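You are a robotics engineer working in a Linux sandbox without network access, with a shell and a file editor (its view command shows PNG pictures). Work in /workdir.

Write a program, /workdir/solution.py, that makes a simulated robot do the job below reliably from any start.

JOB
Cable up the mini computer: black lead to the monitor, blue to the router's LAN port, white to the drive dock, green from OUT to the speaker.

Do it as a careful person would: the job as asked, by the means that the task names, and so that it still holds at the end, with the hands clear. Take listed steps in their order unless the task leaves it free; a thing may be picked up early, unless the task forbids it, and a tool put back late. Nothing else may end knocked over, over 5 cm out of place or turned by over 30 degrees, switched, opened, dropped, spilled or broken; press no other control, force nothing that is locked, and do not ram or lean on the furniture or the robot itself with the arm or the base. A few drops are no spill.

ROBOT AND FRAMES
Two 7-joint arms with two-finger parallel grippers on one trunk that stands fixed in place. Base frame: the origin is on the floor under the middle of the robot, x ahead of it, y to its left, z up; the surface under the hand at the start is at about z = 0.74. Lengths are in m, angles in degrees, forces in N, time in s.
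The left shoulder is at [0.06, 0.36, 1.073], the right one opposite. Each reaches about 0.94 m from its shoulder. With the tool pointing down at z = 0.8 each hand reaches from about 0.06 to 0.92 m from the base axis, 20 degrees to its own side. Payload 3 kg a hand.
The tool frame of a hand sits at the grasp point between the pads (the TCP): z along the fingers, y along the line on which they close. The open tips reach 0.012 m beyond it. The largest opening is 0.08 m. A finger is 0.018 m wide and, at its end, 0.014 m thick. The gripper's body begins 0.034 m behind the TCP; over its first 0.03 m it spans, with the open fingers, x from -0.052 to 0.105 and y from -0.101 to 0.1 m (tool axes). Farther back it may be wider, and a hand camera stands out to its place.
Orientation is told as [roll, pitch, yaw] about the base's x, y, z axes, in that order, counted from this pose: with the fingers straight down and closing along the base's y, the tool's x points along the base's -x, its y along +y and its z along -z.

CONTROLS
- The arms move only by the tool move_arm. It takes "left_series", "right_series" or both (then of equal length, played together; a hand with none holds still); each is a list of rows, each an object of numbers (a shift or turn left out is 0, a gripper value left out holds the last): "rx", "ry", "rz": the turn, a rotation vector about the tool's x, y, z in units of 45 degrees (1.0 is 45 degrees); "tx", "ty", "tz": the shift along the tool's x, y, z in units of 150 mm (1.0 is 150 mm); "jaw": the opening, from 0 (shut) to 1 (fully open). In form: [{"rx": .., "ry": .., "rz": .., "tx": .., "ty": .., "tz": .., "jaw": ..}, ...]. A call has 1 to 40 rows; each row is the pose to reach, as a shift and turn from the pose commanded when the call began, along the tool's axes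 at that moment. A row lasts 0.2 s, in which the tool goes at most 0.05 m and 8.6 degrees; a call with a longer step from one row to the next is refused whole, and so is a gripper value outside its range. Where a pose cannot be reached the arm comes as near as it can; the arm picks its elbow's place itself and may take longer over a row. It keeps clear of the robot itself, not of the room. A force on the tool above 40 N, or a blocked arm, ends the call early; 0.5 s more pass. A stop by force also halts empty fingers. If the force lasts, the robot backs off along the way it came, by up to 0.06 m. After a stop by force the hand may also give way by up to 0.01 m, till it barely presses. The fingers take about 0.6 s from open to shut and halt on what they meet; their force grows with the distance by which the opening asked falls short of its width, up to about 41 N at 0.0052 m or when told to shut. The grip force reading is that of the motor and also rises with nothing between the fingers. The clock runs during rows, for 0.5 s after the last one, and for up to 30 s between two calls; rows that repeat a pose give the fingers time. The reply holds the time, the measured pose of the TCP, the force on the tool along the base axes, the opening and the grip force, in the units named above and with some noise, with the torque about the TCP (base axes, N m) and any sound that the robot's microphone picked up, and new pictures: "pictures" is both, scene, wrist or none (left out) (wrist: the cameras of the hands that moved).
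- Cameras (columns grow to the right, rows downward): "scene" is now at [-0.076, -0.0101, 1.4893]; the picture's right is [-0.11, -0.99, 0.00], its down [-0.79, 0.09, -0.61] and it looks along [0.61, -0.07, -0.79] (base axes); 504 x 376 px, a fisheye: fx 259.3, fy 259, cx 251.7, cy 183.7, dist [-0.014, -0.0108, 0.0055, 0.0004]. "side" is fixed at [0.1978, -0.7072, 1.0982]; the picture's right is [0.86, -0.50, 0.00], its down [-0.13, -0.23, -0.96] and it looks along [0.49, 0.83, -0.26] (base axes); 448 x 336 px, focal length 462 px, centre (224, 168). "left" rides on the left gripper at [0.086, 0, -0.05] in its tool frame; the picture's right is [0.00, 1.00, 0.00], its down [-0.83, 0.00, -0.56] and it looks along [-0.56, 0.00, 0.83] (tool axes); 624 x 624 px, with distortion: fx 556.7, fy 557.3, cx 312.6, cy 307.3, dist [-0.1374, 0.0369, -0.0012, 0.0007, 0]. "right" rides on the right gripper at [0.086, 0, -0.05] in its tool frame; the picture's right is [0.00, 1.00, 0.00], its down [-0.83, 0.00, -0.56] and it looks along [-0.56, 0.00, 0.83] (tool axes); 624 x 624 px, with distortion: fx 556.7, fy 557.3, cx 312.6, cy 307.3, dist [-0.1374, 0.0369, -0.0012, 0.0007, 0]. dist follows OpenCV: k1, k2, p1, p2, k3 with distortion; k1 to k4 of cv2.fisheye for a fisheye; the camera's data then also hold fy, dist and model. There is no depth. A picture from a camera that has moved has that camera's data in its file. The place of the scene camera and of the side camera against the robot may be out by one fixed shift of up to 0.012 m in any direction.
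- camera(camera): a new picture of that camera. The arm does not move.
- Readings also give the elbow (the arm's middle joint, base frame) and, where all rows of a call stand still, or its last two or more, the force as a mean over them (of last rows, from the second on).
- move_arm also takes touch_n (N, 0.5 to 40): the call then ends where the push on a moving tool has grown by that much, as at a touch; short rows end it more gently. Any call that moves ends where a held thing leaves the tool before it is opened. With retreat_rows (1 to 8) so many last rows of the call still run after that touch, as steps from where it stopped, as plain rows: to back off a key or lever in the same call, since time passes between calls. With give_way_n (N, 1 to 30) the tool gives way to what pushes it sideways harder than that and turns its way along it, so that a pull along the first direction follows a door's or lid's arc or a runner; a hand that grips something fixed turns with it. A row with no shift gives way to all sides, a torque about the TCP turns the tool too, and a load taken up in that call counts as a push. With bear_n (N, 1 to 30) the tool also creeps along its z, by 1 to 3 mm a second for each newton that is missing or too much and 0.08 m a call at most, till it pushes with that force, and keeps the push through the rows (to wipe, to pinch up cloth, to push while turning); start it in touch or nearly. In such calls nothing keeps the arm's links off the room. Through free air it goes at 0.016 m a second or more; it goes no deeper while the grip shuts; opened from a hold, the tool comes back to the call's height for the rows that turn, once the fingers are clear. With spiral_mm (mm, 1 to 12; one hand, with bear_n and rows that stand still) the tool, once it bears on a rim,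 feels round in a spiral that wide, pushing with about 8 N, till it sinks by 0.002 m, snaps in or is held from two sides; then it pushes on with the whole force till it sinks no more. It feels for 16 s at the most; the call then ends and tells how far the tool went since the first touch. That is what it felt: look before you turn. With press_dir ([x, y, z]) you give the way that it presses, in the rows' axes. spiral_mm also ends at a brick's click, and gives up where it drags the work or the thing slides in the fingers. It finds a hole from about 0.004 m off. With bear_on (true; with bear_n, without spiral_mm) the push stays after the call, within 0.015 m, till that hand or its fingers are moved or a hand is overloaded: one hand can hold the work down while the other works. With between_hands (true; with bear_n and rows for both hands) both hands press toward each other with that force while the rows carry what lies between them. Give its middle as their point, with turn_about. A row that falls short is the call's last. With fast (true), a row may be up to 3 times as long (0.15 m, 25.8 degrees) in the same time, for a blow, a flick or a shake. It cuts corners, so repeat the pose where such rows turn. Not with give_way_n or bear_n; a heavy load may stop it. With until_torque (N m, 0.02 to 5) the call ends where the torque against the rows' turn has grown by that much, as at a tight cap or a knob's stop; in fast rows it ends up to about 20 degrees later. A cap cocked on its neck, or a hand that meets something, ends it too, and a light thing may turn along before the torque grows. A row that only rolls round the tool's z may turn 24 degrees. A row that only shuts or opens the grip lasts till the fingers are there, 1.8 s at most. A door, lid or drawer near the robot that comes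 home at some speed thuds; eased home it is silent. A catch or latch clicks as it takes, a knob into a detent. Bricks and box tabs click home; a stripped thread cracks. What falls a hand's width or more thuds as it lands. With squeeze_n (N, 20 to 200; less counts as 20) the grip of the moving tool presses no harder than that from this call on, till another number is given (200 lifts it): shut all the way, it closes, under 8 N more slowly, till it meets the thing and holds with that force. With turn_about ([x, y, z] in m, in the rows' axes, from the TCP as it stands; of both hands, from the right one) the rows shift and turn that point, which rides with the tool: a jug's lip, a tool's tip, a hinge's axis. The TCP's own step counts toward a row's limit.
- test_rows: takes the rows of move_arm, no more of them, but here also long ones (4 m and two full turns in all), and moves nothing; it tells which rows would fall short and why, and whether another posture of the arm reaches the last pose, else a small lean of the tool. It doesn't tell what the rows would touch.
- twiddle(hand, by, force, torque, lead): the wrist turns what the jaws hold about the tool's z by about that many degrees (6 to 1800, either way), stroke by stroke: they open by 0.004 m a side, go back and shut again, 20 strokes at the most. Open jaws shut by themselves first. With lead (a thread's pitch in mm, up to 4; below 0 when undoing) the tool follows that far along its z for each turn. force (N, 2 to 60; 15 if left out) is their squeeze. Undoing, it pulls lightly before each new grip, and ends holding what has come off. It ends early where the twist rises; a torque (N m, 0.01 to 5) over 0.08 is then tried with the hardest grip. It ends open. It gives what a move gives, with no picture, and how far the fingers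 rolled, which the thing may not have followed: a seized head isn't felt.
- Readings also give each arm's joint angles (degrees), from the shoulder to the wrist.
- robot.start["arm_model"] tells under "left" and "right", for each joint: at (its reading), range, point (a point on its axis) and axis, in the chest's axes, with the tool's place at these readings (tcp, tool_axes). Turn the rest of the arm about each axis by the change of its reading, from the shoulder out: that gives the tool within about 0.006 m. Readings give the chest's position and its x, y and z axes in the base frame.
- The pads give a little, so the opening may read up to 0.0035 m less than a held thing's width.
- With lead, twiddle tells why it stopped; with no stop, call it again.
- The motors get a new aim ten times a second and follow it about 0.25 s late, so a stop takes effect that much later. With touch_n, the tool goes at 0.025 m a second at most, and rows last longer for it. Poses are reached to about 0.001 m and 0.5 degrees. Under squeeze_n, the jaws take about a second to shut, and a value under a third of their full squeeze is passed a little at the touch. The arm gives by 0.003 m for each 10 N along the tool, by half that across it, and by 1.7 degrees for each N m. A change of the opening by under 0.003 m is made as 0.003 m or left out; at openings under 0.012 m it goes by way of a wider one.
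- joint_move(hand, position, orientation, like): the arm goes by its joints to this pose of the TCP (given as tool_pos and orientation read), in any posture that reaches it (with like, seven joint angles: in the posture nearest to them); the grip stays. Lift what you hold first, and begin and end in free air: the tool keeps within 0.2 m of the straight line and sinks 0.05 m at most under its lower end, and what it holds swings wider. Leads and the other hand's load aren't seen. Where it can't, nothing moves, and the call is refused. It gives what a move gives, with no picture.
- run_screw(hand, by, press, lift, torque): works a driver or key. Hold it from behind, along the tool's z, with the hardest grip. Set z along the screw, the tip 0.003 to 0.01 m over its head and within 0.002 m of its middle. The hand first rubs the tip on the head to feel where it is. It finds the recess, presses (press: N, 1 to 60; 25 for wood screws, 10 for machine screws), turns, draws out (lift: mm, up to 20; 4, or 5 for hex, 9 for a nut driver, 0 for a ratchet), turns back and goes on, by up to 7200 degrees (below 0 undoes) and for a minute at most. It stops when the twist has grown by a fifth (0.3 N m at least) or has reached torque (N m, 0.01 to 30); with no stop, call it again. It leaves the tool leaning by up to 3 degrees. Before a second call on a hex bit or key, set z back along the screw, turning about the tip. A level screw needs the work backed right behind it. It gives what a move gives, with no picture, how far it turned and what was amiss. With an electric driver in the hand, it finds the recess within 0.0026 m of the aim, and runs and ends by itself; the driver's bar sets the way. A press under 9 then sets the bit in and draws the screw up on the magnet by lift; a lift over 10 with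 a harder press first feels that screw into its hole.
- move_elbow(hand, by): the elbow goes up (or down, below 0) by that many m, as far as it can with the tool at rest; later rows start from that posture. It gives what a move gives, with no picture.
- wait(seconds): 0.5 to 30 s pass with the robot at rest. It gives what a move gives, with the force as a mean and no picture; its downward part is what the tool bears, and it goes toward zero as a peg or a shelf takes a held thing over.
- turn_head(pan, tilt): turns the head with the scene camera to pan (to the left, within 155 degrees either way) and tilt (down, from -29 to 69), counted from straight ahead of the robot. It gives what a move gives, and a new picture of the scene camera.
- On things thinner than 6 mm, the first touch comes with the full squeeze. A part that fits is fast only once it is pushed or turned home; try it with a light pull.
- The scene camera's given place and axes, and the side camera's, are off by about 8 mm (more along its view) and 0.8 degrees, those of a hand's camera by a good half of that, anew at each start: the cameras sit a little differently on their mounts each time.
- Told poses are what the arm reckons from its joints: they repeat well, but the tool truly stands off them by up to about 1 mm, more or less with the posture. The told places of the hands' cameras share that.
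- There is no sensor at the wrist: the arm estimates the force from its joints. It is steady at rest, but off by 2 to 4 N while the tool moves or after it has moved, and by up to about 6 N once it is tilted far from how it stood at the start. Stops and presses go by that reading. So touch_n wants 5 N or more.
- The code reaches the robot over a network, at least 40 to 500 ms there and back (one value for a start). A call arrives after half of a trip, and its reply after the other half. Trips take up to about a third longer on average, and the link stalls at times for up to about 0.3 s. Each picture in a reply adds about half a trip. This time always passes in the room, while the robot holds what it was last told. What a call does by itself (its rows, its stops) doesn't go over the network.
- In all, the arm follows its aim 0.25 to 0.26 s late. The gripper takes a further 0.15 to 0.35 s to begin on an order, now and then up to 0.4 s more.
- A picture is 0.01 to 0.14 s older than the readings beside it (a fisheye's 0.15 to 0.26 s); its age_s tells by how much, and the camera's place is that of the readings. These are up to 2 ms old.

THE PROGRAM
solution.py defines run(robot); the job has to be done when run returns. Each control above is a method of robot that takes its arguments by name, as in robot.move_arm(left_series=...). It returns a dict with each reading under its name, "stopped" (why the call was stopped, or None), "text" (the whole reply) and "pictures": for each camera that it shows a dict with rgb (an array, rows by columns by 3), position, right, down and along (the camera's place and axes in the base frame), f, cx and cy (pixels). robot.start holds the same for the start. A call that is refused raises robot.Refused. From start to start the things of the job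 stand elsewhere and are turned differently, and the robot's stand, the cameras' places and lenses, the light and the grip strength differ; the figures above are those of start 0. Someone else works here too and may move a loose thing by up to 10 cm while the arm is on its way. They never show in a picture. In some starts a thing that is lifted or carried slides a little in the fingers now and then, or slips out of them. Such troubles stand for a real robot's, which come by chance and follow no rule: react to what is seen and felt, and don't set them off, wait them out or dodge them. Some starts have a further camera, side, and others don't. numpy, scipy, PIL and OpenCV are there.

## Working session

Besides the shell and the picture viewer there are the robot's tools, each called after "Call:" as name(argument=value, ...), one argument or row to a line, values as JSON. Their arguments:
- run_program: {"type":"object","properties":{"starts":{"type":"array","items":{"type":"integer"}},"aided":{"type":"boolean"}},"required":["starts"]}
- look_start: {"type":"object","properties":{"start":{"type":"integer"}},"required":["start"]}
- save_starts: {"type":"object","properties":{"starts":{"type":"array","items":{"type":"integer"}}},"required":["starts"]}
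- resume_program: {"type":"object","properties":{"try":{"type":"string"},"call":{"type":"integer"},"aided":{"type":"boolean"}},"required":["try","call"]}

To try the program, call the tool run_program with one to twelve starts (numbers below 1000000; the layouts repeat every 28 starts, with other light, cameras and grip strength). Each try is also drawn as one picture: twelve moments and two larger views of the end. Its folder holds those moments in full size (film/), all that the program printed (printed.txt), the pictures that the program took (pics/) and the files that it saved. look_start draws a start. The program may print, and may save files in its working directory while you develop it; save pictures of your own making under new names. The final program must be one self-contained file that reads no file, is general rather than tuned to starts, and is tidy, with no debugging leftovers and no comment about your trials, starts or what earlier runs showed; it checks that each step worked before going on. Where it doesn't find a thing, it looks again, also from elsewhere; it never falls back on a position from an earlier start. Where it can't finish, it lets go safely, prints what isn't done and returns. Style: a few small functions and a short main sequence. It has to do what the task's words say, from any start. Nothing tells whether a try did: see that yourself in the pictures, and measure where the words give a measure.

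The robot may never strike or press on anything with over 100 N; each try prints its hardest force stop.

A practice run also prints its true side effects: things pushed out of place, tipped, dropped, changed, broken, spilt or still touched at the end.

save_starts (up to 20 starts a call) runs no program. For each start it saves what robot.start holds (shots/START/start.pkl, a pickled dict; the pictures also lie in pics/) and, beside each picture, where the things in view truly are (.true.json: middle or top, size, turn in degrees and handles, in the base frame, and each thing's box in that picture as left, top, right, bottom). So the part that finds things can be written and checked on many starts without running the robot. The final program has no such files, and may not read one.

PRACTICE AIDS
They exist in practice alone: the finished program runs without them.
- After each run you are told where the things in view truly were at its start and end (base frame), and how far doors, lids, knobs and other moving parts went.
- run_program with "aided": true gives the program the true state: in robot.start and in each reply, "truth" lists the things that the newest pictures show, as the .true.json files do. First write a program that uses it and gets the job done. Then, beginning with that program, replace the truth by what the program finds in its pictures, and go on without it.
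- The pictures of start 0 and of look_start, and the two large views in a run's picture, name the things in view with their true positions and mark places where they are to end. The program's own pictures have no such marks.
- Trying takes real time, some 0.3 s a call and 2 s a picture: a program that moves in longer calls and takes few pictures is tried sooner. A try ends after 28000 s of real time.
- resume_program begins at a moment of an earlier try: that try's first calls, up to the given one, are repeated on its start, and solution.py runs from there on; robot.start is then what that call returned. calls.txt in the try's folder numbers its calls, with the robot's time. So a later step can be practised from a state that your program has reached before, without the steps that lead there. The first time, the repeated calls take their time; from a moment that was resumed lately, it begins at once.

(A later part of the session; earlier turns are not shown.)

```bash
cd /workdir && md5sum solution.py main.py old/main_025.py && wc -l solution.py && python3 -m py_compile solution.py && echo compiled && grep -nE "open\(|pickle|truth|imwrite|\.save\(|np\.load|json|start0|trial|debug|TODO" solution.py; sed -n 1,330p solution.py
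```

```text
3241a5188392a8c475a5d23436e01a91  solution.py
3241a5188392a8c475a5d23436e01a91  main.py
3241a5188392a8c475a5d23436e01a91  old/main_025.py
1072 solution.py
compiled
"""Cable up the mini computer with four leads, using the hand cameras.

Lengths are in metres and angles in degrees; poses are 4 x 4 matrices.
Board frame: x = 0 at the device faces, x into them, y to the left, z = 0 on the mat.
Plug frame: origin in the middle of the body's front face, x along the nose, z up.
"""
import re
from collections import Counter, namedtuple
from contextlib import suppress
from itertools import product

import cv2
import numpy as np
from numpy.linalg import inv, norm
from scipy.ndimage import gaussian_filter1d, map_coordinates
from scipy.optimize import least_squares
from scipy.spatial.transform import Rotation

# ---------------------------------------------------------------- the things
Socket = namedtuple("Socket", "y width height")          # height 0: a round hole
Lead = namedtuple("Lead", "name width height nose hue push sockets")

SOCKETS = {
    "monitor": Socket(0.312, 0.0145, 0.0052),
    "router WAN": Socket(0.184, 0.0123, 0.0086),
    "router LAN": Socket(0.140, 0.0123, 0.0086),
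    "computer VIDEO": Socket(0.066, 0.0145, 0.0052),
    "computer NET": Socket(0.032, 0.0123, 0.0086),
    "computer USB": Socket(-0.002, 0.0126, 0.0052),
    "computer OUT": Socket(-0.036, 0.0042, 0),
    "computer MIC": Socket(-0.068, 0.0042, 0),
    "drive dock": Socket(-0.165, 0.0126, 0.0052),
    "speaker": Socket(-0.295, 0.0042, 0),
}
WHITE_HUE, METAL_HUE = (2, -0.5, -0.5), (2.4, -1.2, -1.2)
# nose: length, width, height; hue: the weights of log red, green and blue that set the plug off from the mat
LEADS = [
    Lead("black", 0.020, 0.012, (0.0085, 0.0143, 0.0046), (1.5, -1.25, -1.25), 28, ("monitor", "computer VIDEO")),
    Lead("blue", 0.015, 0.014, (0.012, 0.012, 0.008), (0, -1.5, 1.5), 28, ("router LAN", "computer NET")),
    Lead("white", 0.017, 0.011, (0.0085, 0.012, 0.0046), WHITE_HUE, 22, ("drive dock", "computer USB")),
    Lead("green", 0.011, 0.011, (0.0135, 0.0035, 0.0035), (0, 1.5, -1.5), 22, ("speaker", "computer OUT")),
]
BODY, RELIEF, SOCKET_Z = 0.030, 0.010, 0.034
MAT_Z, MAT_FRONT, MAT_SIDE = 0.746, -0.197, 0.42
DEVICES = [(0.26, 0.364, 0.062), (0.11, 0.214, 0.062), (-0.09, 0.09, 0.062),      # y from, y to, height
           (-0.217, -0.113, 0.062), (-0.345, -0.245, 0.15)]


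# ---------------------------------------------------------------- geometry
def frame(place=(0, 0, 0), yaw=0, pitch=0, roll=0):
    pose = np.eye(4)
    pose[:3, :3] = Rotation.from_euler("xyz", [roll, pitch, yaw], degrees=True).as_matrix()
    pose[:3, 3] = place
    return pose


def hand_frame(place, yaw=0, tilt=0, roll=0):
    """A tool pose with the fingers down, their tips swung ahead by tilt."""
    return frame(place, yaw, -tilt, roll) @ np.diag([-1.0, 1, -1, 1])


def twist(step):
    """The pose for a shift (three numbers) and a rotation vector (three more)."""
    pose = frame(step[:3])
    pose[:3, :3] = Rotation.from_rotvec(step[3:6]).as_matrix()
    return pose


def untwist(pose):
    return np.r_[pose[:3, 3], Rotation.from_matrix(pose[:3, :3]).as_rotvec()]


def place(pose, points):
    return np.asarray(points) @ pose[:3, :3].T + pose[:3, 3]


def heading(pose):
    return np.degrees(np.arctan2(pose[1, 0], pose[0, 0]))


def hand_yaw(pose):
    return np.degrees(np.arctan2(-pose[0, 1], pose[1, 1]))


def steps(poses, length=0.035):
    """The way through these poses, cut into steps that the arm can do in one row each."""
    path = [poses[0]]
    for start, end in zip(poses, poses[1:]):
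        change = untwist(inv(start) @ end)
        count = int(max(norm(change[:3]) / length, np.degrees(norm(change[3:])) / 7)) + 1
        path += [start @ twist(change * k / count) for k in range(1, count + 1)]
    return path


def on_mat(points):
    return (points[..., 0] > MAT_FRONT) & (abs(points[..., 1]) < MAT_SIDE)


def lattice(*axes):
    return np.stack(np.meshgrid(*axes, indexing="ij"), -1)


def camera_pose(picture):
    pose = frame(picture["position"])
    u, _, v = np.linalg.svd(np.array([picture["right"], picture["down"], picture["along"]]).T)
    pose[:3, :3] = u @ v
    return pose


class View:
    """A picture in log colours, with the pose of its camera in the frame that points are given in."""

    def __init__(self, picture, pose):
        self.picture, self.pose = picture, pose
        self.colour = np.log(np.asarray(picture["rgb"], np.float32) + 12)

    def project(self, points, pose=None):
        local = place(inv(self.pose if pose is None else pose), points)
        lens, k = self.picture, self.picture["dist"]
        xy = local[..., :2] / np.maximum(local[..., 2:], 1e-3)
        r = np.maximum(norm(xy, axis=-1, keepdims=True), 1e-9)
        if len(k) == 4:
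            a = np.arctan(r)
            xy = xy / r * a * (1 + k[0] * a ** 2 + k[1] * a ** 4 + k[2] * a ** 6 + k[3] * a ** 8)
        else:
            p = np.array([k[3], k[2]])
            xy = xy * (1 + k[0] * r ** 2 + k[1] * r ** 4 + 2 * (xy @ p)[..., None]) + p * r ** 2
        return xy * [lens["f"], lens["fy"]] + [lens["cx"], lens["cy"]]

    def at(self, pixels):
        """The log colours at a grid of pixels; NaN outside the picture."""
        pixels = np.clip(pixels, -99, 9999).astype(np.float32)
        return cv2.remap(self.colour, pixels, None, cv2.INTER_LINEAR, borderValue=(np.nan,) * 3)

    def sample(self, points):
        return self.at(self.project(points))

    def covers(self, points):
        return not np.isnan(self.sample(points[None])).any()


# ---------------------------------------------------------------- seeing the board
def tealness(colour):
    r, g, b = np.moveaxis(colour, -1, 0)
    return np.clip((g - r - 0.1) / 0.08, 0, 1) * np.clip((0.3 - abs(b - g)) / 0.1, 0, 1) * np.clip(g - 3.9, 0, 0.2) / 0.2


def find_board(views, cell=0.004):
    """Match the teal mat's outline in base-frame views. Gives the board's pose and a score up to 1."""
    floor = lattice(np.arange(0.2, 1.3, cell), np.arange(-0.8, 0.9, cell), [MAT_Z])[:, :, 0]
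    seen = np.array([tealness(view.sample(floor)) for view in views])
    teal = np.nan_to_num(np.fmax.reduce(seen), nan=0.25).astype(np.float32)
    patch = lattice(np.arange(-0.32, 0.14, cell), np.arange(-0.52, 0.52, cell), [0])[:, :, 0]
    found = []
    for yaw in np.arange(-20, 20.1, 0.5):
        x, y, _ = np.moveaxis(place(frame(yaw=-yaw), patch), -1, 0)
        outside = np.maximum(MAT_FRONT - x, abs(y) - MAT_SIDE)
        mat = (outside < 0) & (x < -0.006)
        rest = (outside > 0) & (outside < 0.04) & (x < 0.03)
        for low, high, _ in DEVICES:
            rest |= (x > -0.006) & (x < 0.05) & (y > low) & (y < high)
        match = cv2.matchTemplate(teal, (mat / mat.sum() - rest / rest.sum()).astype(np.float32), cv2.TM_CCORR)
        i, j = np.unravel_index(match.argmax(), match.shape)
        found.append((frame(floor[i, j] - patch[0, 0], yaw), match[i, j]))
    return max(found, key=lambda f: f[1])


def find_hole(view, socket, near, window, contrast=0.1, cell=0.000125):
    """The point on the face plane, within window of near, at which the view shows this socket; or None."""
    half = np.array([socket.width, socket.height or socket.width]) / 2
    n = ((half + 0.002) / cell).astype(int)
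    yz = lattice(np.arange(-n[0], n[0] + 1), np.arange(-n[1], n[1] + 1)) * cell
    rim = (abs(yz) - half).max(-1) if socket.height else norm(yz, axis=-1) - half[0]
    kernel = rim * np.exp(-(rim / 0.00045) ** 2 / 2)
    kernel /= np.where(kernel > 0, kernel[kernel > 0].sum(), -kernel[kernel < 0].sum())
    m = int(window / cell)
    grid = near + lattice([0], *(np.arange(-k - m, k + m + 1) * cell for k in n))[0]
    grey = view.sample(grid).mean(-1)
    if np.isnan(grey).any():
        return None
    match = cv2.matchTemplate(grey, kernel.astype(np.float32), cv2.TM_CCORR)
    i, j = np.unravel_index(match.argmax(), match.shape)
    if match[i, j] < contrast or not (0 < i < 2 * m and 0 < j < 2 * m):
        return None
    fine = [(a - c) / (2 * (a - 2 * b + c)) for a, b, c in (match[i - 1:i + 2, j], match[i, j - 1:j + 2])]
    return near + cell * np.array([0, i + fine[0] - m, j + fine[1] - m])


def adjust_camera(shots, mount, board):
    """Fit the camera's mount and the board's pose to the sockets in (picture, tool pose) shots.

    Gives both, and the number of socket sightings that agree with them."""
    holes = np.array([(0, s.y, SOCKET_Z) for s in SOCKETS.values()])
    slack = np.array([0.005] * 3 + [0.008] * 3 + [0.01, 0.01, 0.02])
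    views = [View(picture, None) for picture, _ in shots]
    x, sightings = np.zeros(9), {}

    def fitted(x):
        step = x * slack
        return mount @ twist(step[:6]), board @ twist(np.r_[step[6:8], 0, 0, 0, step[8]])

    def cameras(x):
        new_mount, new_board = fitted(x)
        return [inv(new_board) @ tool @ new_mount for _, tool in shots]

    def misses(x):
        at = [view.project(holes, pose) for view, pose in zip(views, cameras(x))]
        return np.concatenate([at[v][h] - pixel for (v, h), pixel in sightings.items()] + [x / 3])

    everyone = range(len(views))
    for chosen, window, spread in [([v], 0.014 if v == 0 else 0.009, 3) for v in everyone] + \
            [(everyone, 0.004, 1.5), (everyone, 0.002, 0.8)]:
        for v in chosen:
            views[v].pose = cameras(x)[v]
            for h, socket in enumerate(SOCKETS.values()):
                sightings.pop((v, h), None)
                hole = find_hole(views[v], socket, holes[h], window)
                if hole is not None:
                    sightings[v, h] = views[v].project(hole)
        x = least_squares(misses, x, loss="soft_l1" if spread > 2 else "cauchy", f_scale=spread).x
    return *fitted(x), int((norm(misses(x)[:-len(x)].reshape(-1, 2), axis=1) < 2).sum())


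# ---------------------------------------------------------------- seeing the plugs
HUE_ON_TABLE = dict.fromkeys((WHITE_HUE, METAL_HUE), (-2.5, 0, 2.5))      # against beige instead of teal
MAT_GRID = lattice(np.arange(-0.29, 0.03, 0.001), np.arange(-0.5, 0.5, 0.001), [0.005])[:, :, 0]
# how far a guessed pose may be off: along x, y, z and about x, y, z
LEVEL = (0.01, 0.01, 0.0003, 0.1, 0.1, 20)
ASKEW = (0.005, 0.003, 0.003, 8, 8, 8)
IN_HAND = (0.0015, 0.0003, 0.002, 3, 5, 0.3)
IN_SOCKET = (0.001, 0.001, 0.0005, 1, 1, 1)


def middle(plug):
    return place(plug, (-BODY / 2, 0, 0))


def angles(plug):
    """Roll, pitch (nose down) and yaw."""
    return Rotation.from_matrix(plug[:3, :3]).as_euler("xyz", degrees=True)


def loft(*rings):
    """Points round a row of rounded rectangles, each given as x, width, height and corner radius."""
    angle = np.radians(np.add.outer([0, 90, 180, 270], [0.1, 30, 60, 89.9]).ravel())
    way = np.c_[np.cos(angle), np.sin(angle)]
    return np.concatenate([np.c_[np.full(16, x), np.sign(way) * (np.array([w, h]) / 2 - r) + r * way]
                           for x, w, h, r in rings])


def plug_parts(lead, nose=True):
    """The convex parts of a plug, each with the colour weights that show it (None: it only hides others)."""
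    w, h, tail = lead.width, lead.height, -BODY - RELIEF
    end = (w - 0.0014, h - 0.0014, 0.0013)
    parts = [(loft((0, *end), (-0.0007, w, h, 0.002), (0.0007 - BODY, w, h, 0.002), (-BODY, *end)), lead.hue),
             (loft((-BODY, 0.008, 0.008, 0.004), (tail, 0.0055, 0.0055, 0.00275)), lead.hue),
             (loft((tail, 0.004, 0.004, 0.002), (tail - 0.01, 0.006, 0.006, 0.003)), None)]
    if nose:                                  # its sides mirror the mat, so that only its top shows
        length, w, h = lead.nose
        parts.append((lattice([0, length], [-w / 2, w / 2], [h / 2 if w != h else 0]).reshape(-1, 3), METAL_HUE))
    return parts


def outline(view, pose, parts, covers):
    """The plug's visible outline: points (plug frame), outward normals in the picture, and colour weights."""
    clouds = [place(pose, cloud) for cloud, _ in parts] + list(covers)
    pixels = [view.project(cloud).astype(np.float32) for cloud in clouds]
    hulls = [cv2.convexHull(p, returnPoints=False)[:, 0] for p in pixels]
    shapes = [p[hull] for p, hull in zip(pixels, hulls)]
    eye = view.pose[:3, 3]
    hides_beyond = [0] * len(parts) + [norm(cover - eye, axis=1).min() + 0.008 for cover in covers]
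    found = []
    for k, (cloud, hue) in enumerate(parts):
        if hue is None:
            continue
        ring = np.r_[hulls[k], hulls[k][0]]
        run = np.r_[0, np.cumsum(norm(np.diff(pixels[k][ring], axis=0), axis=1))]
        along = np.arange(0, run[-1], 3.0)
        points = np.array([np.interp(along, run, axis) for axis in cloud[ring].T]).T
        sides = np.diff(pixels[k][ring], axis=0)[np.searchsorted(run, along, "right") - 1]
        normals = sides[:, ::-1] * [1, -1] / norm(sides, axis=1, keepdims=True)
        rays = place(pose, points) - eye
        for point, normal, pixel, far, teal in zip(points, normals, view.project(eye + rays).tolist(), norm(rays, axis=1),
                                                   on_mat(eye - rays * eye[2] / rays[:, 2:])):
            if not any(far > hides_beyond[other] and cv2.pointPolygonTest(shape, pixel, True) > -2
                       for other, shape in enumerate(shapes) if other != k):
                found.append([*point, *normal, *(hue if teal else HUE_ON_TABLE.get(hue, hue))])
    return np.split(np.reshape(found, (-1, 8)), [3, 5], axis=1)


def find_edges(view, pixels, normals, hues, reach):
    """For each outline point: how far out the best edge lies (pixels), and how strong it is."""
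    steps = np.arange(-reach - 3, reach + 3.1, 0.5)
    at = (pixels[:, None] + steps[:, None] * normals[:, None]).astype(np.float32)
    side = (normals[:, None, ::-1] * [1, -1]).astype(np.float32)
    colour = np.mean([view.at(at + k * side) for k in (-1, 0, 1)], axis=0)
    fall = np.nan_to_num(-2 * gaussian_filter1d((colour * hues[:, None]).sum(-1), 2, order=1))
    best = 5 + (fall * np.exp(-(steps / reach) ** 2 / 2))[:, 5:-5].argmax(1)
    a, b, c = (fall[np.arange(len(best)), best + k] for k in (-1, 0, 1))
    return steps[best] + 0.5 * np.clip((a - c) / np.minimum(2 * (a - 2 * b + c), -1e-6), -1, 1), b


def fit_plug(views, parts, guess, slack, reaches=(14, 10, 6, 4, 2.5), covers=()):
    """Fit a plug's outline near a guessed pose. Gives the pose and the share of the outline that lies on edges."""
    slack = np.r_[slack[:3], np.radians(slack[3:])]
    x = np.zeros(4 + 2 * len(views))          # the change of pose, then a small shift for each further view
    centre = frame((-BODY / 2, 0, 0))

    def pose(step):
        return guess @ centre @ twist(step[:6] * slack) @ inv(centre)

    def pixels(step):
        plug, shifts = pose(step), np.r_[0, 0, step[6:] / 2].reshape(-1, 2)
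        return [view.project(place(plug, line[0])) + shift for view, line, shift in zip(views, lines, shifts)]

    def across(step):
        return np.concatenate([(at * line[1]).sum(1) for at, line in zip(pixels(step), lines)])

    for reach in reaches:
        lines = [outline(view, pose(x), parts, covers) for view in views]
        if not all(12 < len(line[0]) < 2000 for line in lines):
            return guess, 0
        out, strength = np.hstack([find_edges(view, at, *line[1:], reach)
                                   for view, at, line in zip(views, pixels(x), lines)])
        weight, start, unit = np.clip(strength / 0.1, 0, 1), across(x), np.eye(len(x))
        slope = np.array([across(x + 0.001 * e) - start for e in unit]).T / 0.001
        change = np.zeros(len(x))
        for spread in np.geomspace(reach, reach / 4, 5):
            w = weight / (1 + ((slope @ change - out) / spread) ** 2) / spread
            change = np.linalg.solve(slope.T * w @ slope + unit, slope.T * w @ out - x)
```

```bash
cd /workdir && sed -n 331,700p solution.py
```

```text
        x = x + change
    return pose(x), np.mean(weight * (abs(across(x) - start - out) < 1.5))


def best_fits(views, parts, guesses, *options):
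    return sorted((fit_plug(views, parts, guess, *options) for guess in guesses), key=lambda fit: -fit[1])


def colour_masks(view):
    """The pixels that may belong to each lead, going by their colour as against the mat's."""
    floor = np.nan_to_num(view.sample(MAT_GRID))
    mat = np.median(floor[tealness(floor) >= min(tealness(floor).max(), 0.9)], axis=0)
    r, g, b = cv2.split(cv2.GaussianBlur(view.colour - mat, (0, 0), 1))
    bare = ((abs(r - g) < 0.14) & (abs(b - g) < 0.14)).astype(np.float32)
    light = g - cv2.GaussianBlur(g * bare, (0, 0), 20) / (cv2.GaussianBlur(bare, (0, 0), 20) + 0.001)
    blue, green = b - g > 0.2, (b - g < -0.25) & (r - g < 0.15)
    grey = (r - g > 0.14) & ~blue & ~green
    black, white = grey & (light < 0.15), grey & (light > 0) & (b - g > -0.085)
    return {"black": black, "blue": blue, "white": white, "green": green, "any": black | blue | white | green}


class Survey:
    """What board-frame views show on the mat: the loose plugs as (lead, pose), and where anything lies."""

    def __init__(self, views, leads, around=(0, 0, 0), radius=1):
        self.views, self.masks = views, [colour_masks(view) for view in views]
        near = norm((MAT_GRID - around)[..., :2], axis=-1) < radius
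        found = [(score, lead, pose) for lead in leads
                 for pose, score in find_plugs(views, lead, near & self.shows(MAT_GRID, lead.name, 0))]
        self.plugs, self.faint = [], []       # faint: where a plug fits so poorly that it may be a bend in a cord
        for score, lead, pose in sorted(found, key=lambda f: -f[0]):
            if all(norm(middle(pose) - middle(other)) > 0.009 for _, other in self.plugs):
                self.plugs.append((lead, pose))
                if score < 0.67:
                    self.faint.append(middle(pose))

    def shows(self, points, name, unseen):
        """Whether each point lies on the mask of this name in every view."""
        pixels = [np.moveaxis(view.project(points)[..., ::-1], -1, 0) for view in self.views]
        return np.all([map_coordinates(masks[name], at, order=0, cval=unseen)
                       for at, masks in zip(pixels, self.masks)], axis=0)

    def clutter(self, points):
        """The share of these points at which something may lie."""
        return self.shows(points, "any", 1).mean()


def find_plugs(views, lead, mask):
    """The plugs, as (pose, score), at the thick places of a lead's colour on the mat grid."""
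    thick = cv2.GaussianBlur(cv2.distanceTransform(mask.astype(np.uint8), cv2.DIST_L2, 5), (0, 0), 2)
    thick[(thick < 2.8) | (MAT_GRID[..., 0] > -0.012)] = 0
    _, blobs, sizes, _ = cv2.connectedComponentsWithStats((thick > 0).astype(np.uint8))
    thick[sizes[blobs, cv2.CC_STAT_AREA] > 2500] = 0           # far too large: the floor or a device
    thick[np.isin(blobs, np.r_[blobs[0], blobs[:, 0], blobs[:, -1]])] = 0
    thick[~on_mat(MAT_GRID)] /= 4                              # tried last
    plugs = []
    for _ in range(10):
        if not thick.any():
            break
        seed = MAT_GRID[np.unravel_index(thick.argmax(), thick.shape)]
        pose, score = find_lie(views, lead, seed)
        thick[norm(MAT_GRID - seed, axis=-1) < 0.012] = 0
        if score > 0.55 and 0.001 < middle(pose)[2] < 0.025:
            plugs.append((pose, score))
            local = place(inv(frame(middle(pose), heading(pose))), MAT_GRID)
            thick[(abs(local[..., 0]) < 0.03) & (abs(local[..., 1]) < lead.width / 2 + 0.003)] = 0
    return plugs


def find_lie(views, lead, seed):
    """How a plug lies near this place: flat, unless on its side or askew fits clearly better."""
    length, width, height = lead.nose
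    on_side = lead._replace(width=lead.height, height=lead.width, nose=(length, height, width))
    shapes = {0: lead} if on_side == lead else {0: lead, 90: on_side}
    fits = []
    for roll, shape in shapes.items():
        guesses = [frame((*seed[:2], shape.height / 2), yaw) @ frame((BODY / 2, 0, 0)) for yaw in range(0, 360, 30)]
        guesses = [pose for pose, _ in best_fits(views[-1:], plug_parts(shape), guesses, LEVEL, (18, 10, 5))[:3]]
        pose, score = best_fits(views, plug_parts(shape), guesses, LEVEL, (10, 6, 4, 2.5))[0]
        fits.append((pose @ frame(roll=roll), score - roll / 1500))
    for roll, shape in [*shapes.items()] * 2 * (len(views) - 1):
        pose, score = max(fits, key=lambda fit: fit[1])
        if score < 0.9:
            guesses = [pose @ frame(roll=turn - angles(pose)[0]) for turn in (0, 25, -25)]
            guesses.append(guesses[0] @ frame((-BODY, 0, 0), 180))
            pose, score = best_fits(views, plug_parts(shape), guesses, ASKEW)[0]
            fits.append((pose @ frame(roll=roll), score - 0.08 - roll / 3000))
    pose, score = max(fits, key=lambda fit: fit[1])
    period = 90 * len(shapes)
    pose = pose @ frame(roll=-period * round(angles(pose)[0] / period))
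    lowest = place(pose, plug_parts(lead)[0][0])[:, 2].min()
    return frame((0, 0, np.clip(-lowest, 0, 0.003))) @ pose, score


# ---------------------------------------------------------------- room for the hand
ACROSS = np.linspace(-1, 1, 5)
HAND = np.concatenate([part.reshape(-1, 3) for part in (
    lattice(0.021 * ACROSS, np.linspace(-0.088, 0.088, 23), [-0.034]),             # the gripper's body
    lattice(0.021 * ACROSS, [-0.101, 0.101], [-0.045, -0.07]),
    lattice([-0.052, -0.04, -0.029], 0.018 * ACROSS, [-0.045, -0.082]),            # the box on its far side
    lattice([0.095], 0.021 * ACROSS, [-0.049]),                                    # the camera
    lattice([0.11], 0.021 * ACROSS, [-0.069]))])


def finger_points(opening, heights=(0.012, 0.003, -0.006, -0.012, -0.018, -0.026)):
    """Points in both fingers, which grow thicker toward the gripper's body."""
    points = lattice(0.009 * ACROSS, (ACROSS + 1) / 2, heights).reshape(-1, 3)
    points[:, 1] = opening / 2 + points[:, 1] * np.interp(points[:, 2], (-0.026, -0.008), (0.026, 0.014))
    return np.r_[points, points * (1, -1, 1)]


def box(low, high, pose=np.eye(4)):
    return inv(pose), np.array(low), np.array(high)


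def plug_box(lead, pose, below=0):
    w, h = lead.width / 2, lead.height / 2
    return box((-BODY - RELIEF / 2, -w, -h - below), (lead.nose[0], w, h), pose)


EQUIPMENT = [box((0, low, -1), (0.1, high, top)) for low, high, top in DEVICES] + [
    box((-0.007, -0.35, -1), (0, 0.37, 0.008)),                                    # the cradles' lips
    box((0.06, -0.35, -1), (0.1, 0.37, 0.2))]                                      # screen, aerials, drive


def distances(points, boxes):
    """How far each point stays outside all the boxes; below 0 inside one."""
    into, low, high = (np.array(part) for part in zip(*boxes))
    local = points @ into[:, :3, :3].transpose(0, 2, 1) + into[:, None, :3, 3]
    return np.maximum(low[:, None] - local, local - high[:, None]).max(2).min(0)


def clearance(points, boxes):
    return distances(points, boxes).min()


# ---------------------------------------------------------------- the arms
class Trouble(Exception):
    """A step did not work out."""


class Notes:
    """What both arms have found out so far."""

    def __init__(self):
        self.used = {}                        # the sockets that a plug was pushed into, and by which arm
        self.home = {}                        # those in which it was heard to snap home, and how deep it first looked
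        self.pushes = Counter()               # how often the plug in each socket was pushed again
        self.doubted = []                     # places where a plug seemed to lie but could not be taken
        self.tried = []                       # places where the fingers were sent to take a plug
        self.left_at = None                   # where a loose plug last left the fingers

    def is_home(self, name, depth):
        """Whether the plug now seen at this depth has snapped home and not come out since."""
        if name in self.home and self.home[name] is None:
            self.home[name] = depth
        return name in self.home and depth > max(self.home[name] - 0.0013, -0.004)


def count_near(places, point, within):
    return sum(norm(point - other) < within for other in places)


class Arm:
    """One arm with its camera. Its poses are given in the board frame."""

    def __init__(self, robot, side, board, notes):
        self.robot, self.side, self.board, self.notes, self.reading = robot, side, board, notes, robot.start
        self.sign = 1 if side == "left" else -1
        self.shoulder = np.add(robot.start["chest position"], (0.06, 0.36 * self.sign, 0))
        self.mount = inv(self.base_pose()) @ camera_pose(robot.start["pictures"][side])
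        self.other, self.parked, self.snapped = None, False, False
        self.lead = self.held = None          # the lead in the fingers, and its plug's pose in the tool frame

    def read(self, name):
        return np.array(self.reading[f"{self.side}_{name}"])

    def base_pose(self):
        roll, pitch, yaw = self.read("orientation")
        return hand_frame(self.read("tool_pos"), yaw, -pitch, roll)

    def pose(self):
        return inv(self.board) @ self.base_pose()

    def shifted(self, x=0, y=0, z=0):
        return frame((x, y, z)) @ self.pose()

    def send(self, rows, **options):
        try:
            self.reading = self.robot.move_arm(**{self.side + "_series": rows}, **options)
        except self.robot.Refused as refusal:
            raise Trouble(f"a move was refused: {refusal}")
        self.snapped |= bool(re.search(r"heard:.*(snap|click)", self.reading["text"]))
        return self.reading

    def grip(self, opening):
        self.send([{"jaw": opening / 0.08}] * 3)

    def move(self, *poses, step=0.035, jaw=None, **options):
        """Go through the poses. Unless a touch is expected, being stopped or falling short raises Trouble."""
        path = steps([self.pose(), *poses], step)
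        for first in range(1, len(path), 39):
            rows = [untwist(inv(self.pose()) @ pose) / np.repeat([0.15, np.pi / 4], 3) for pose in path[first:first + 39]]
            rows = [dict(zip(("tx", "ty", "tz", "rx", "ry", "rz"), row.tolist())) for row in rows + rows[-1:]]
            reply = self.send([row if jaw is None else {**row, "jaw": jaw / 0.08} for row in rows], **options)
            miss = untwist(inv(self.pose()) @ path[first:first + 39][-1])
            if reply["stopped"] or norm(miss[:3]) > 0.008 or norm(miss[3:]) > 0.06:
                if "touch_n" in options:
                    return
                raise Trouble(f"the {self.side} arm did not get there ({reply['stopped'] or 'out of reach'})")

    def travel(self, pose, **options):
        """Go there over the top of everything on the mat, with the other arm out of the way."""
        self.other.park()
        self.parked = False
        self.move(*self.route(pose), **options)

    def route(self, pose):
        """The poses to pass on the way: high enough for the hand to turn, and never the way round that winds the wrist."""
        for height in (0.1, 0.13, 0.16, 0.2):
            ends = [self.pose(), pose.copy()]
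            for end in ends:
                end[0, 3], end[2, 3] = min(end[0, 3], -0.11), max(end[2, 3], height)
            yaws = [hand_yaw(end) for end in ends]
            if np.ptp(yaws) > 150:
                ends.insert(1, hand_frame(sum(ends)[:3, 3] / 2, np.mean(yaws)))
            if min(clearance(place(passed, HAND), EQUIPMENT) for passed in steps(ends)) > 0.012:
                break
        return [*ends, pose]

    def swing(self, position, orientation, like):
        with suppress(self.robot.Refused):
            self.reading = self.robot.joint_move(hand=self.side, position=np.array(position).tolist(),
                                                 orientation=np.array(orientation).tolist(), like=np.array(like).tolist())

    def park(self):
        """Wait at the side. Going there by its joints unwinds the arm and keeps its elbow from swinging out."""
        if self.parked:
            return
        for x, z in ((-0.15, 0.2), (-0.28, 0.15)):
            with suppress(Trouble):
                self.move(*self.route(self.shifted(min(x - self.pose()[0, 3], 0), 0, max(z - self.pose()[2, 3], 0))))
                break
        position = (0.48, 0.34 if self.sign > 0 else -0.42, 1.1)
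        if self.pose()[0, 3] < -0.12 and self.pose()[2, 3] > 0.12:
            self.swing(position, (0, 0, 0), self.robot.start[f"{self.side}_joint angles"])
        if norm(self.read("tool_pos") - position) > 0.02:
            self.move(*self.route(inv(self.board) @ hand_frame(position)))
        self.parked = True

    def raise_elbow(self):
        """The elbow wanders to one side over many moves: bring it back above the arm."""
        j = self.read("joint angles")
        if abs(j[2]) > 25:
            self.swing(self.read("tool_pos"), self.read("orientation"), (j[0] + j[2], j[1], 0, j[3], 0, j[5], j[6]))

    def snap(self):
        return self.robot.camera(camera=self.side)["pictures"][self.side]

    def look(self):
        return View(self.snap(), self.pose() @ self.mount)

    def out_of_sight(self, point):
        """How far a point in the tool frame lies below the lower margin of the picture, as a slope."""
        lens = self.robot.start["pictures"][self.side]
        _, down, along = place(inv(self.mount), point)
        return max(down / along - (len(lens["rgb"]) - 8 - lens["cy"]) / lens["fy"], 0)

    def aimed(self, target, distance, yaw=0, tilt=0, roll=0):
        """The tool pose from which the camera looks at the target."""
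        turned = hand_frame((0, 0, 0), yaw, tilt, roll)
        for far in np.arange(distance, 0.6, 0.02):
            pose = self.in_reach(frame(target - place(turned @ self.mount, (0, 0, far))) @ turned)
            if clearance(place(pose, np.r_[HAND, finger_points(0.03)]), EQUIPMENT) > 0.015:
                break
        return pose

    def in_reach(self, pose):
        """The pose, drawn level toward the shoulder as far as the arm needs."""
        way = (place(inv(self.board), self.shoulder) - pose[:3, 3]) * (1, 1, 0)
        return min((frame(way * share) @ pose for share in np.arange(0, 0.3, 0.01)),
                   key=lambda near: max(self.strain(near), 0.975))

    def strain(self, pose):
        """How hard a pose is to reach; above 1 it is beyond the arm's length or the turn of its wrist."""
        pose = self.board @ pose
        wrist = place(pose, (0, 0, -0.207)) - self.shoulder
        along = wrist @ pose[:3, 2]
        turn = (hand_yaw(pose) - np.degrees(np.arctan2(wrist[1], wrist[0]))) * self.sign
        return max(np.hypot(along, np.sqrt(wrist @ wrist - along ** 2) - 0.088) / 0.7, turn / 108, turn / -150)


def locate_board(robot):
    """The board's rough pose from the first pictures, or else from a look round with the head."""
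    pictures = robot.start["pictures"]
    for pan in (0, 25, -25, None):
        board, score = find_board([View(p, camera_pose(p)) for name, p in pictures.items() if name != "side"])
        if score > 0.4:
            return board
        if pan is not None:
            pictures = robot.turn_head(pan=pan, tilt=40)["pictures"]
    raise Trouble("the mat with the devices was not found")


def calibrate(arm):
    """Find the board from above, then fit the camera's mount to the sockets as seen from several sides."""
    for attempt in range(3):
        with suppress(Trouble):
            arm.travel(arm.aimed((-0.1, (0.24 - 0.06 * attempt) * arm.sign, 0), 0.5, tilt=-10), jaw=0.08)
        board, score = find_board([View(arm.snap(), arm.base_pose() @ arm.mount)])
        if score > 0.3:
            arm.board = board
        shots = []
        for y, distance, yaw, tilt, roll in ((0.07, 0.28, 0, 33, 0), (0.02, 0.17, 0, 28, 0), (0.07, 0.25, 35, 20, 0),
                                             (0.07, 0.27, 0, 15, -20), (0.07, 0.25, -35, 20, 0), (0.09, 0.3, 0, 0, 0)):
            with suppress(Trouble):
                arm.move(arm.aimed((0, y * arm.sign, SOCKET_Z + 0.008), distance, yaw, tilt, roll * arm.sign))
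            shots.append((arm.snap(), arm.base_pose()))
        mount, board, agreeing = adjust_camera(shots, arm.mount, arm.board)
        if agreeing >= 20:
            arm.mount, arm.board = mount, board
            return
    raise Trouble(f"the {arm.side} camera did not find the sockets")


# ---------------------------------------------------------------- choosing a grip
Grasp = namedtuple("Grasp", "cost arm pose opening firm")      # firm: good for plugging in, not just for shifting


def seat(name):
    return frame((0, SOCKETS[name].y, SOCKET_Z))


def firm_style(name):
    """The hand's tilts and how far back it may hold the plug, best first. The tall speaker needs it leant far back."""
    return ((30,), (0.023,)) if name == "speaker" else ((15, 21, 27), (0.018, 0.021, 0.015))


def firm_pose(plug, name, roll=0):
    tilts, backs = firm_style(name)
    return grip_pose(plug @ frame((-backs[0], 0, 0)), tilts[0], roll)


def grip_pose(hold, tilt, roll=0, opening=0.02, tip_gap=0.0015):
    """The tool pose for a frame on a plug's axis, with the fingertips just past that axis or just above the mat."""
    pose = hold @ frame(roll=roll) @ hand_frame((0, 0, 0), 0, tilt)
    lowest = place(pose, finger_points(opening, [0.012]))[:, 2].min()
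    return pose @ frame((0, 0, min((tip_gap - lowest) / pose[2, 2], -0.008)))


def section(lead, pose):
    """The width of a plug's body at this pose in the tool frame, and how far the pads reach past its upper edges."""
    corners = place(pose, lattice([-BODY / 2], np.array([-1, 1]) * (lead.width / 2 - 0.002),
                                  np.array([-1, 1]) * (lead.height / 2 - 0.002)).reshape(-1, 3))
    upper = corners[corners[:, 2].argsort()[:2]]
    return np.ptp(corners[:, 1]) + 0.004, 0.012 - upper[:, 2].max() if abs(np.diff(upper[:, 1])) > 0.005 else 0


def grip_options(plug, lead, name, cramped):
    """Ways to hold a plug as (cost, pose, opening, firm). Near the devices the hand must roll away from them.

    In a cramped place it may also lean, and stand at an angle to the plug, which the jaws then turn into line."""
    tilts, backs = firm_style(name)
    ways = []
    for tilt, back, roll, gap in product(tilts, backs, range(-6, 7), (0.0015, 0.0035) if lead.height > 0.013 else [0.0015]):
        cost = 0.3 * (tilt - tilts[0]) + 300 * abs(back - backs[0]) + 500 * (gap - 0.0015) + 0.15 * abs(roll)
        ways.append((cost, plug @ frame((-back, 0, 0)), tilt, roll, gap, True))
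    stances = product((0, 25, -25, 50, -50), (0, 30)) if cramped else [(0, 0)]
    for (skew, tilt), back, flip, roll, gap in product(stances, (0.015, 0.022, 0.009), (0, 180), range(-20, 21, 4),
                                                       (0.001, 0.0045, 0.015)):
```

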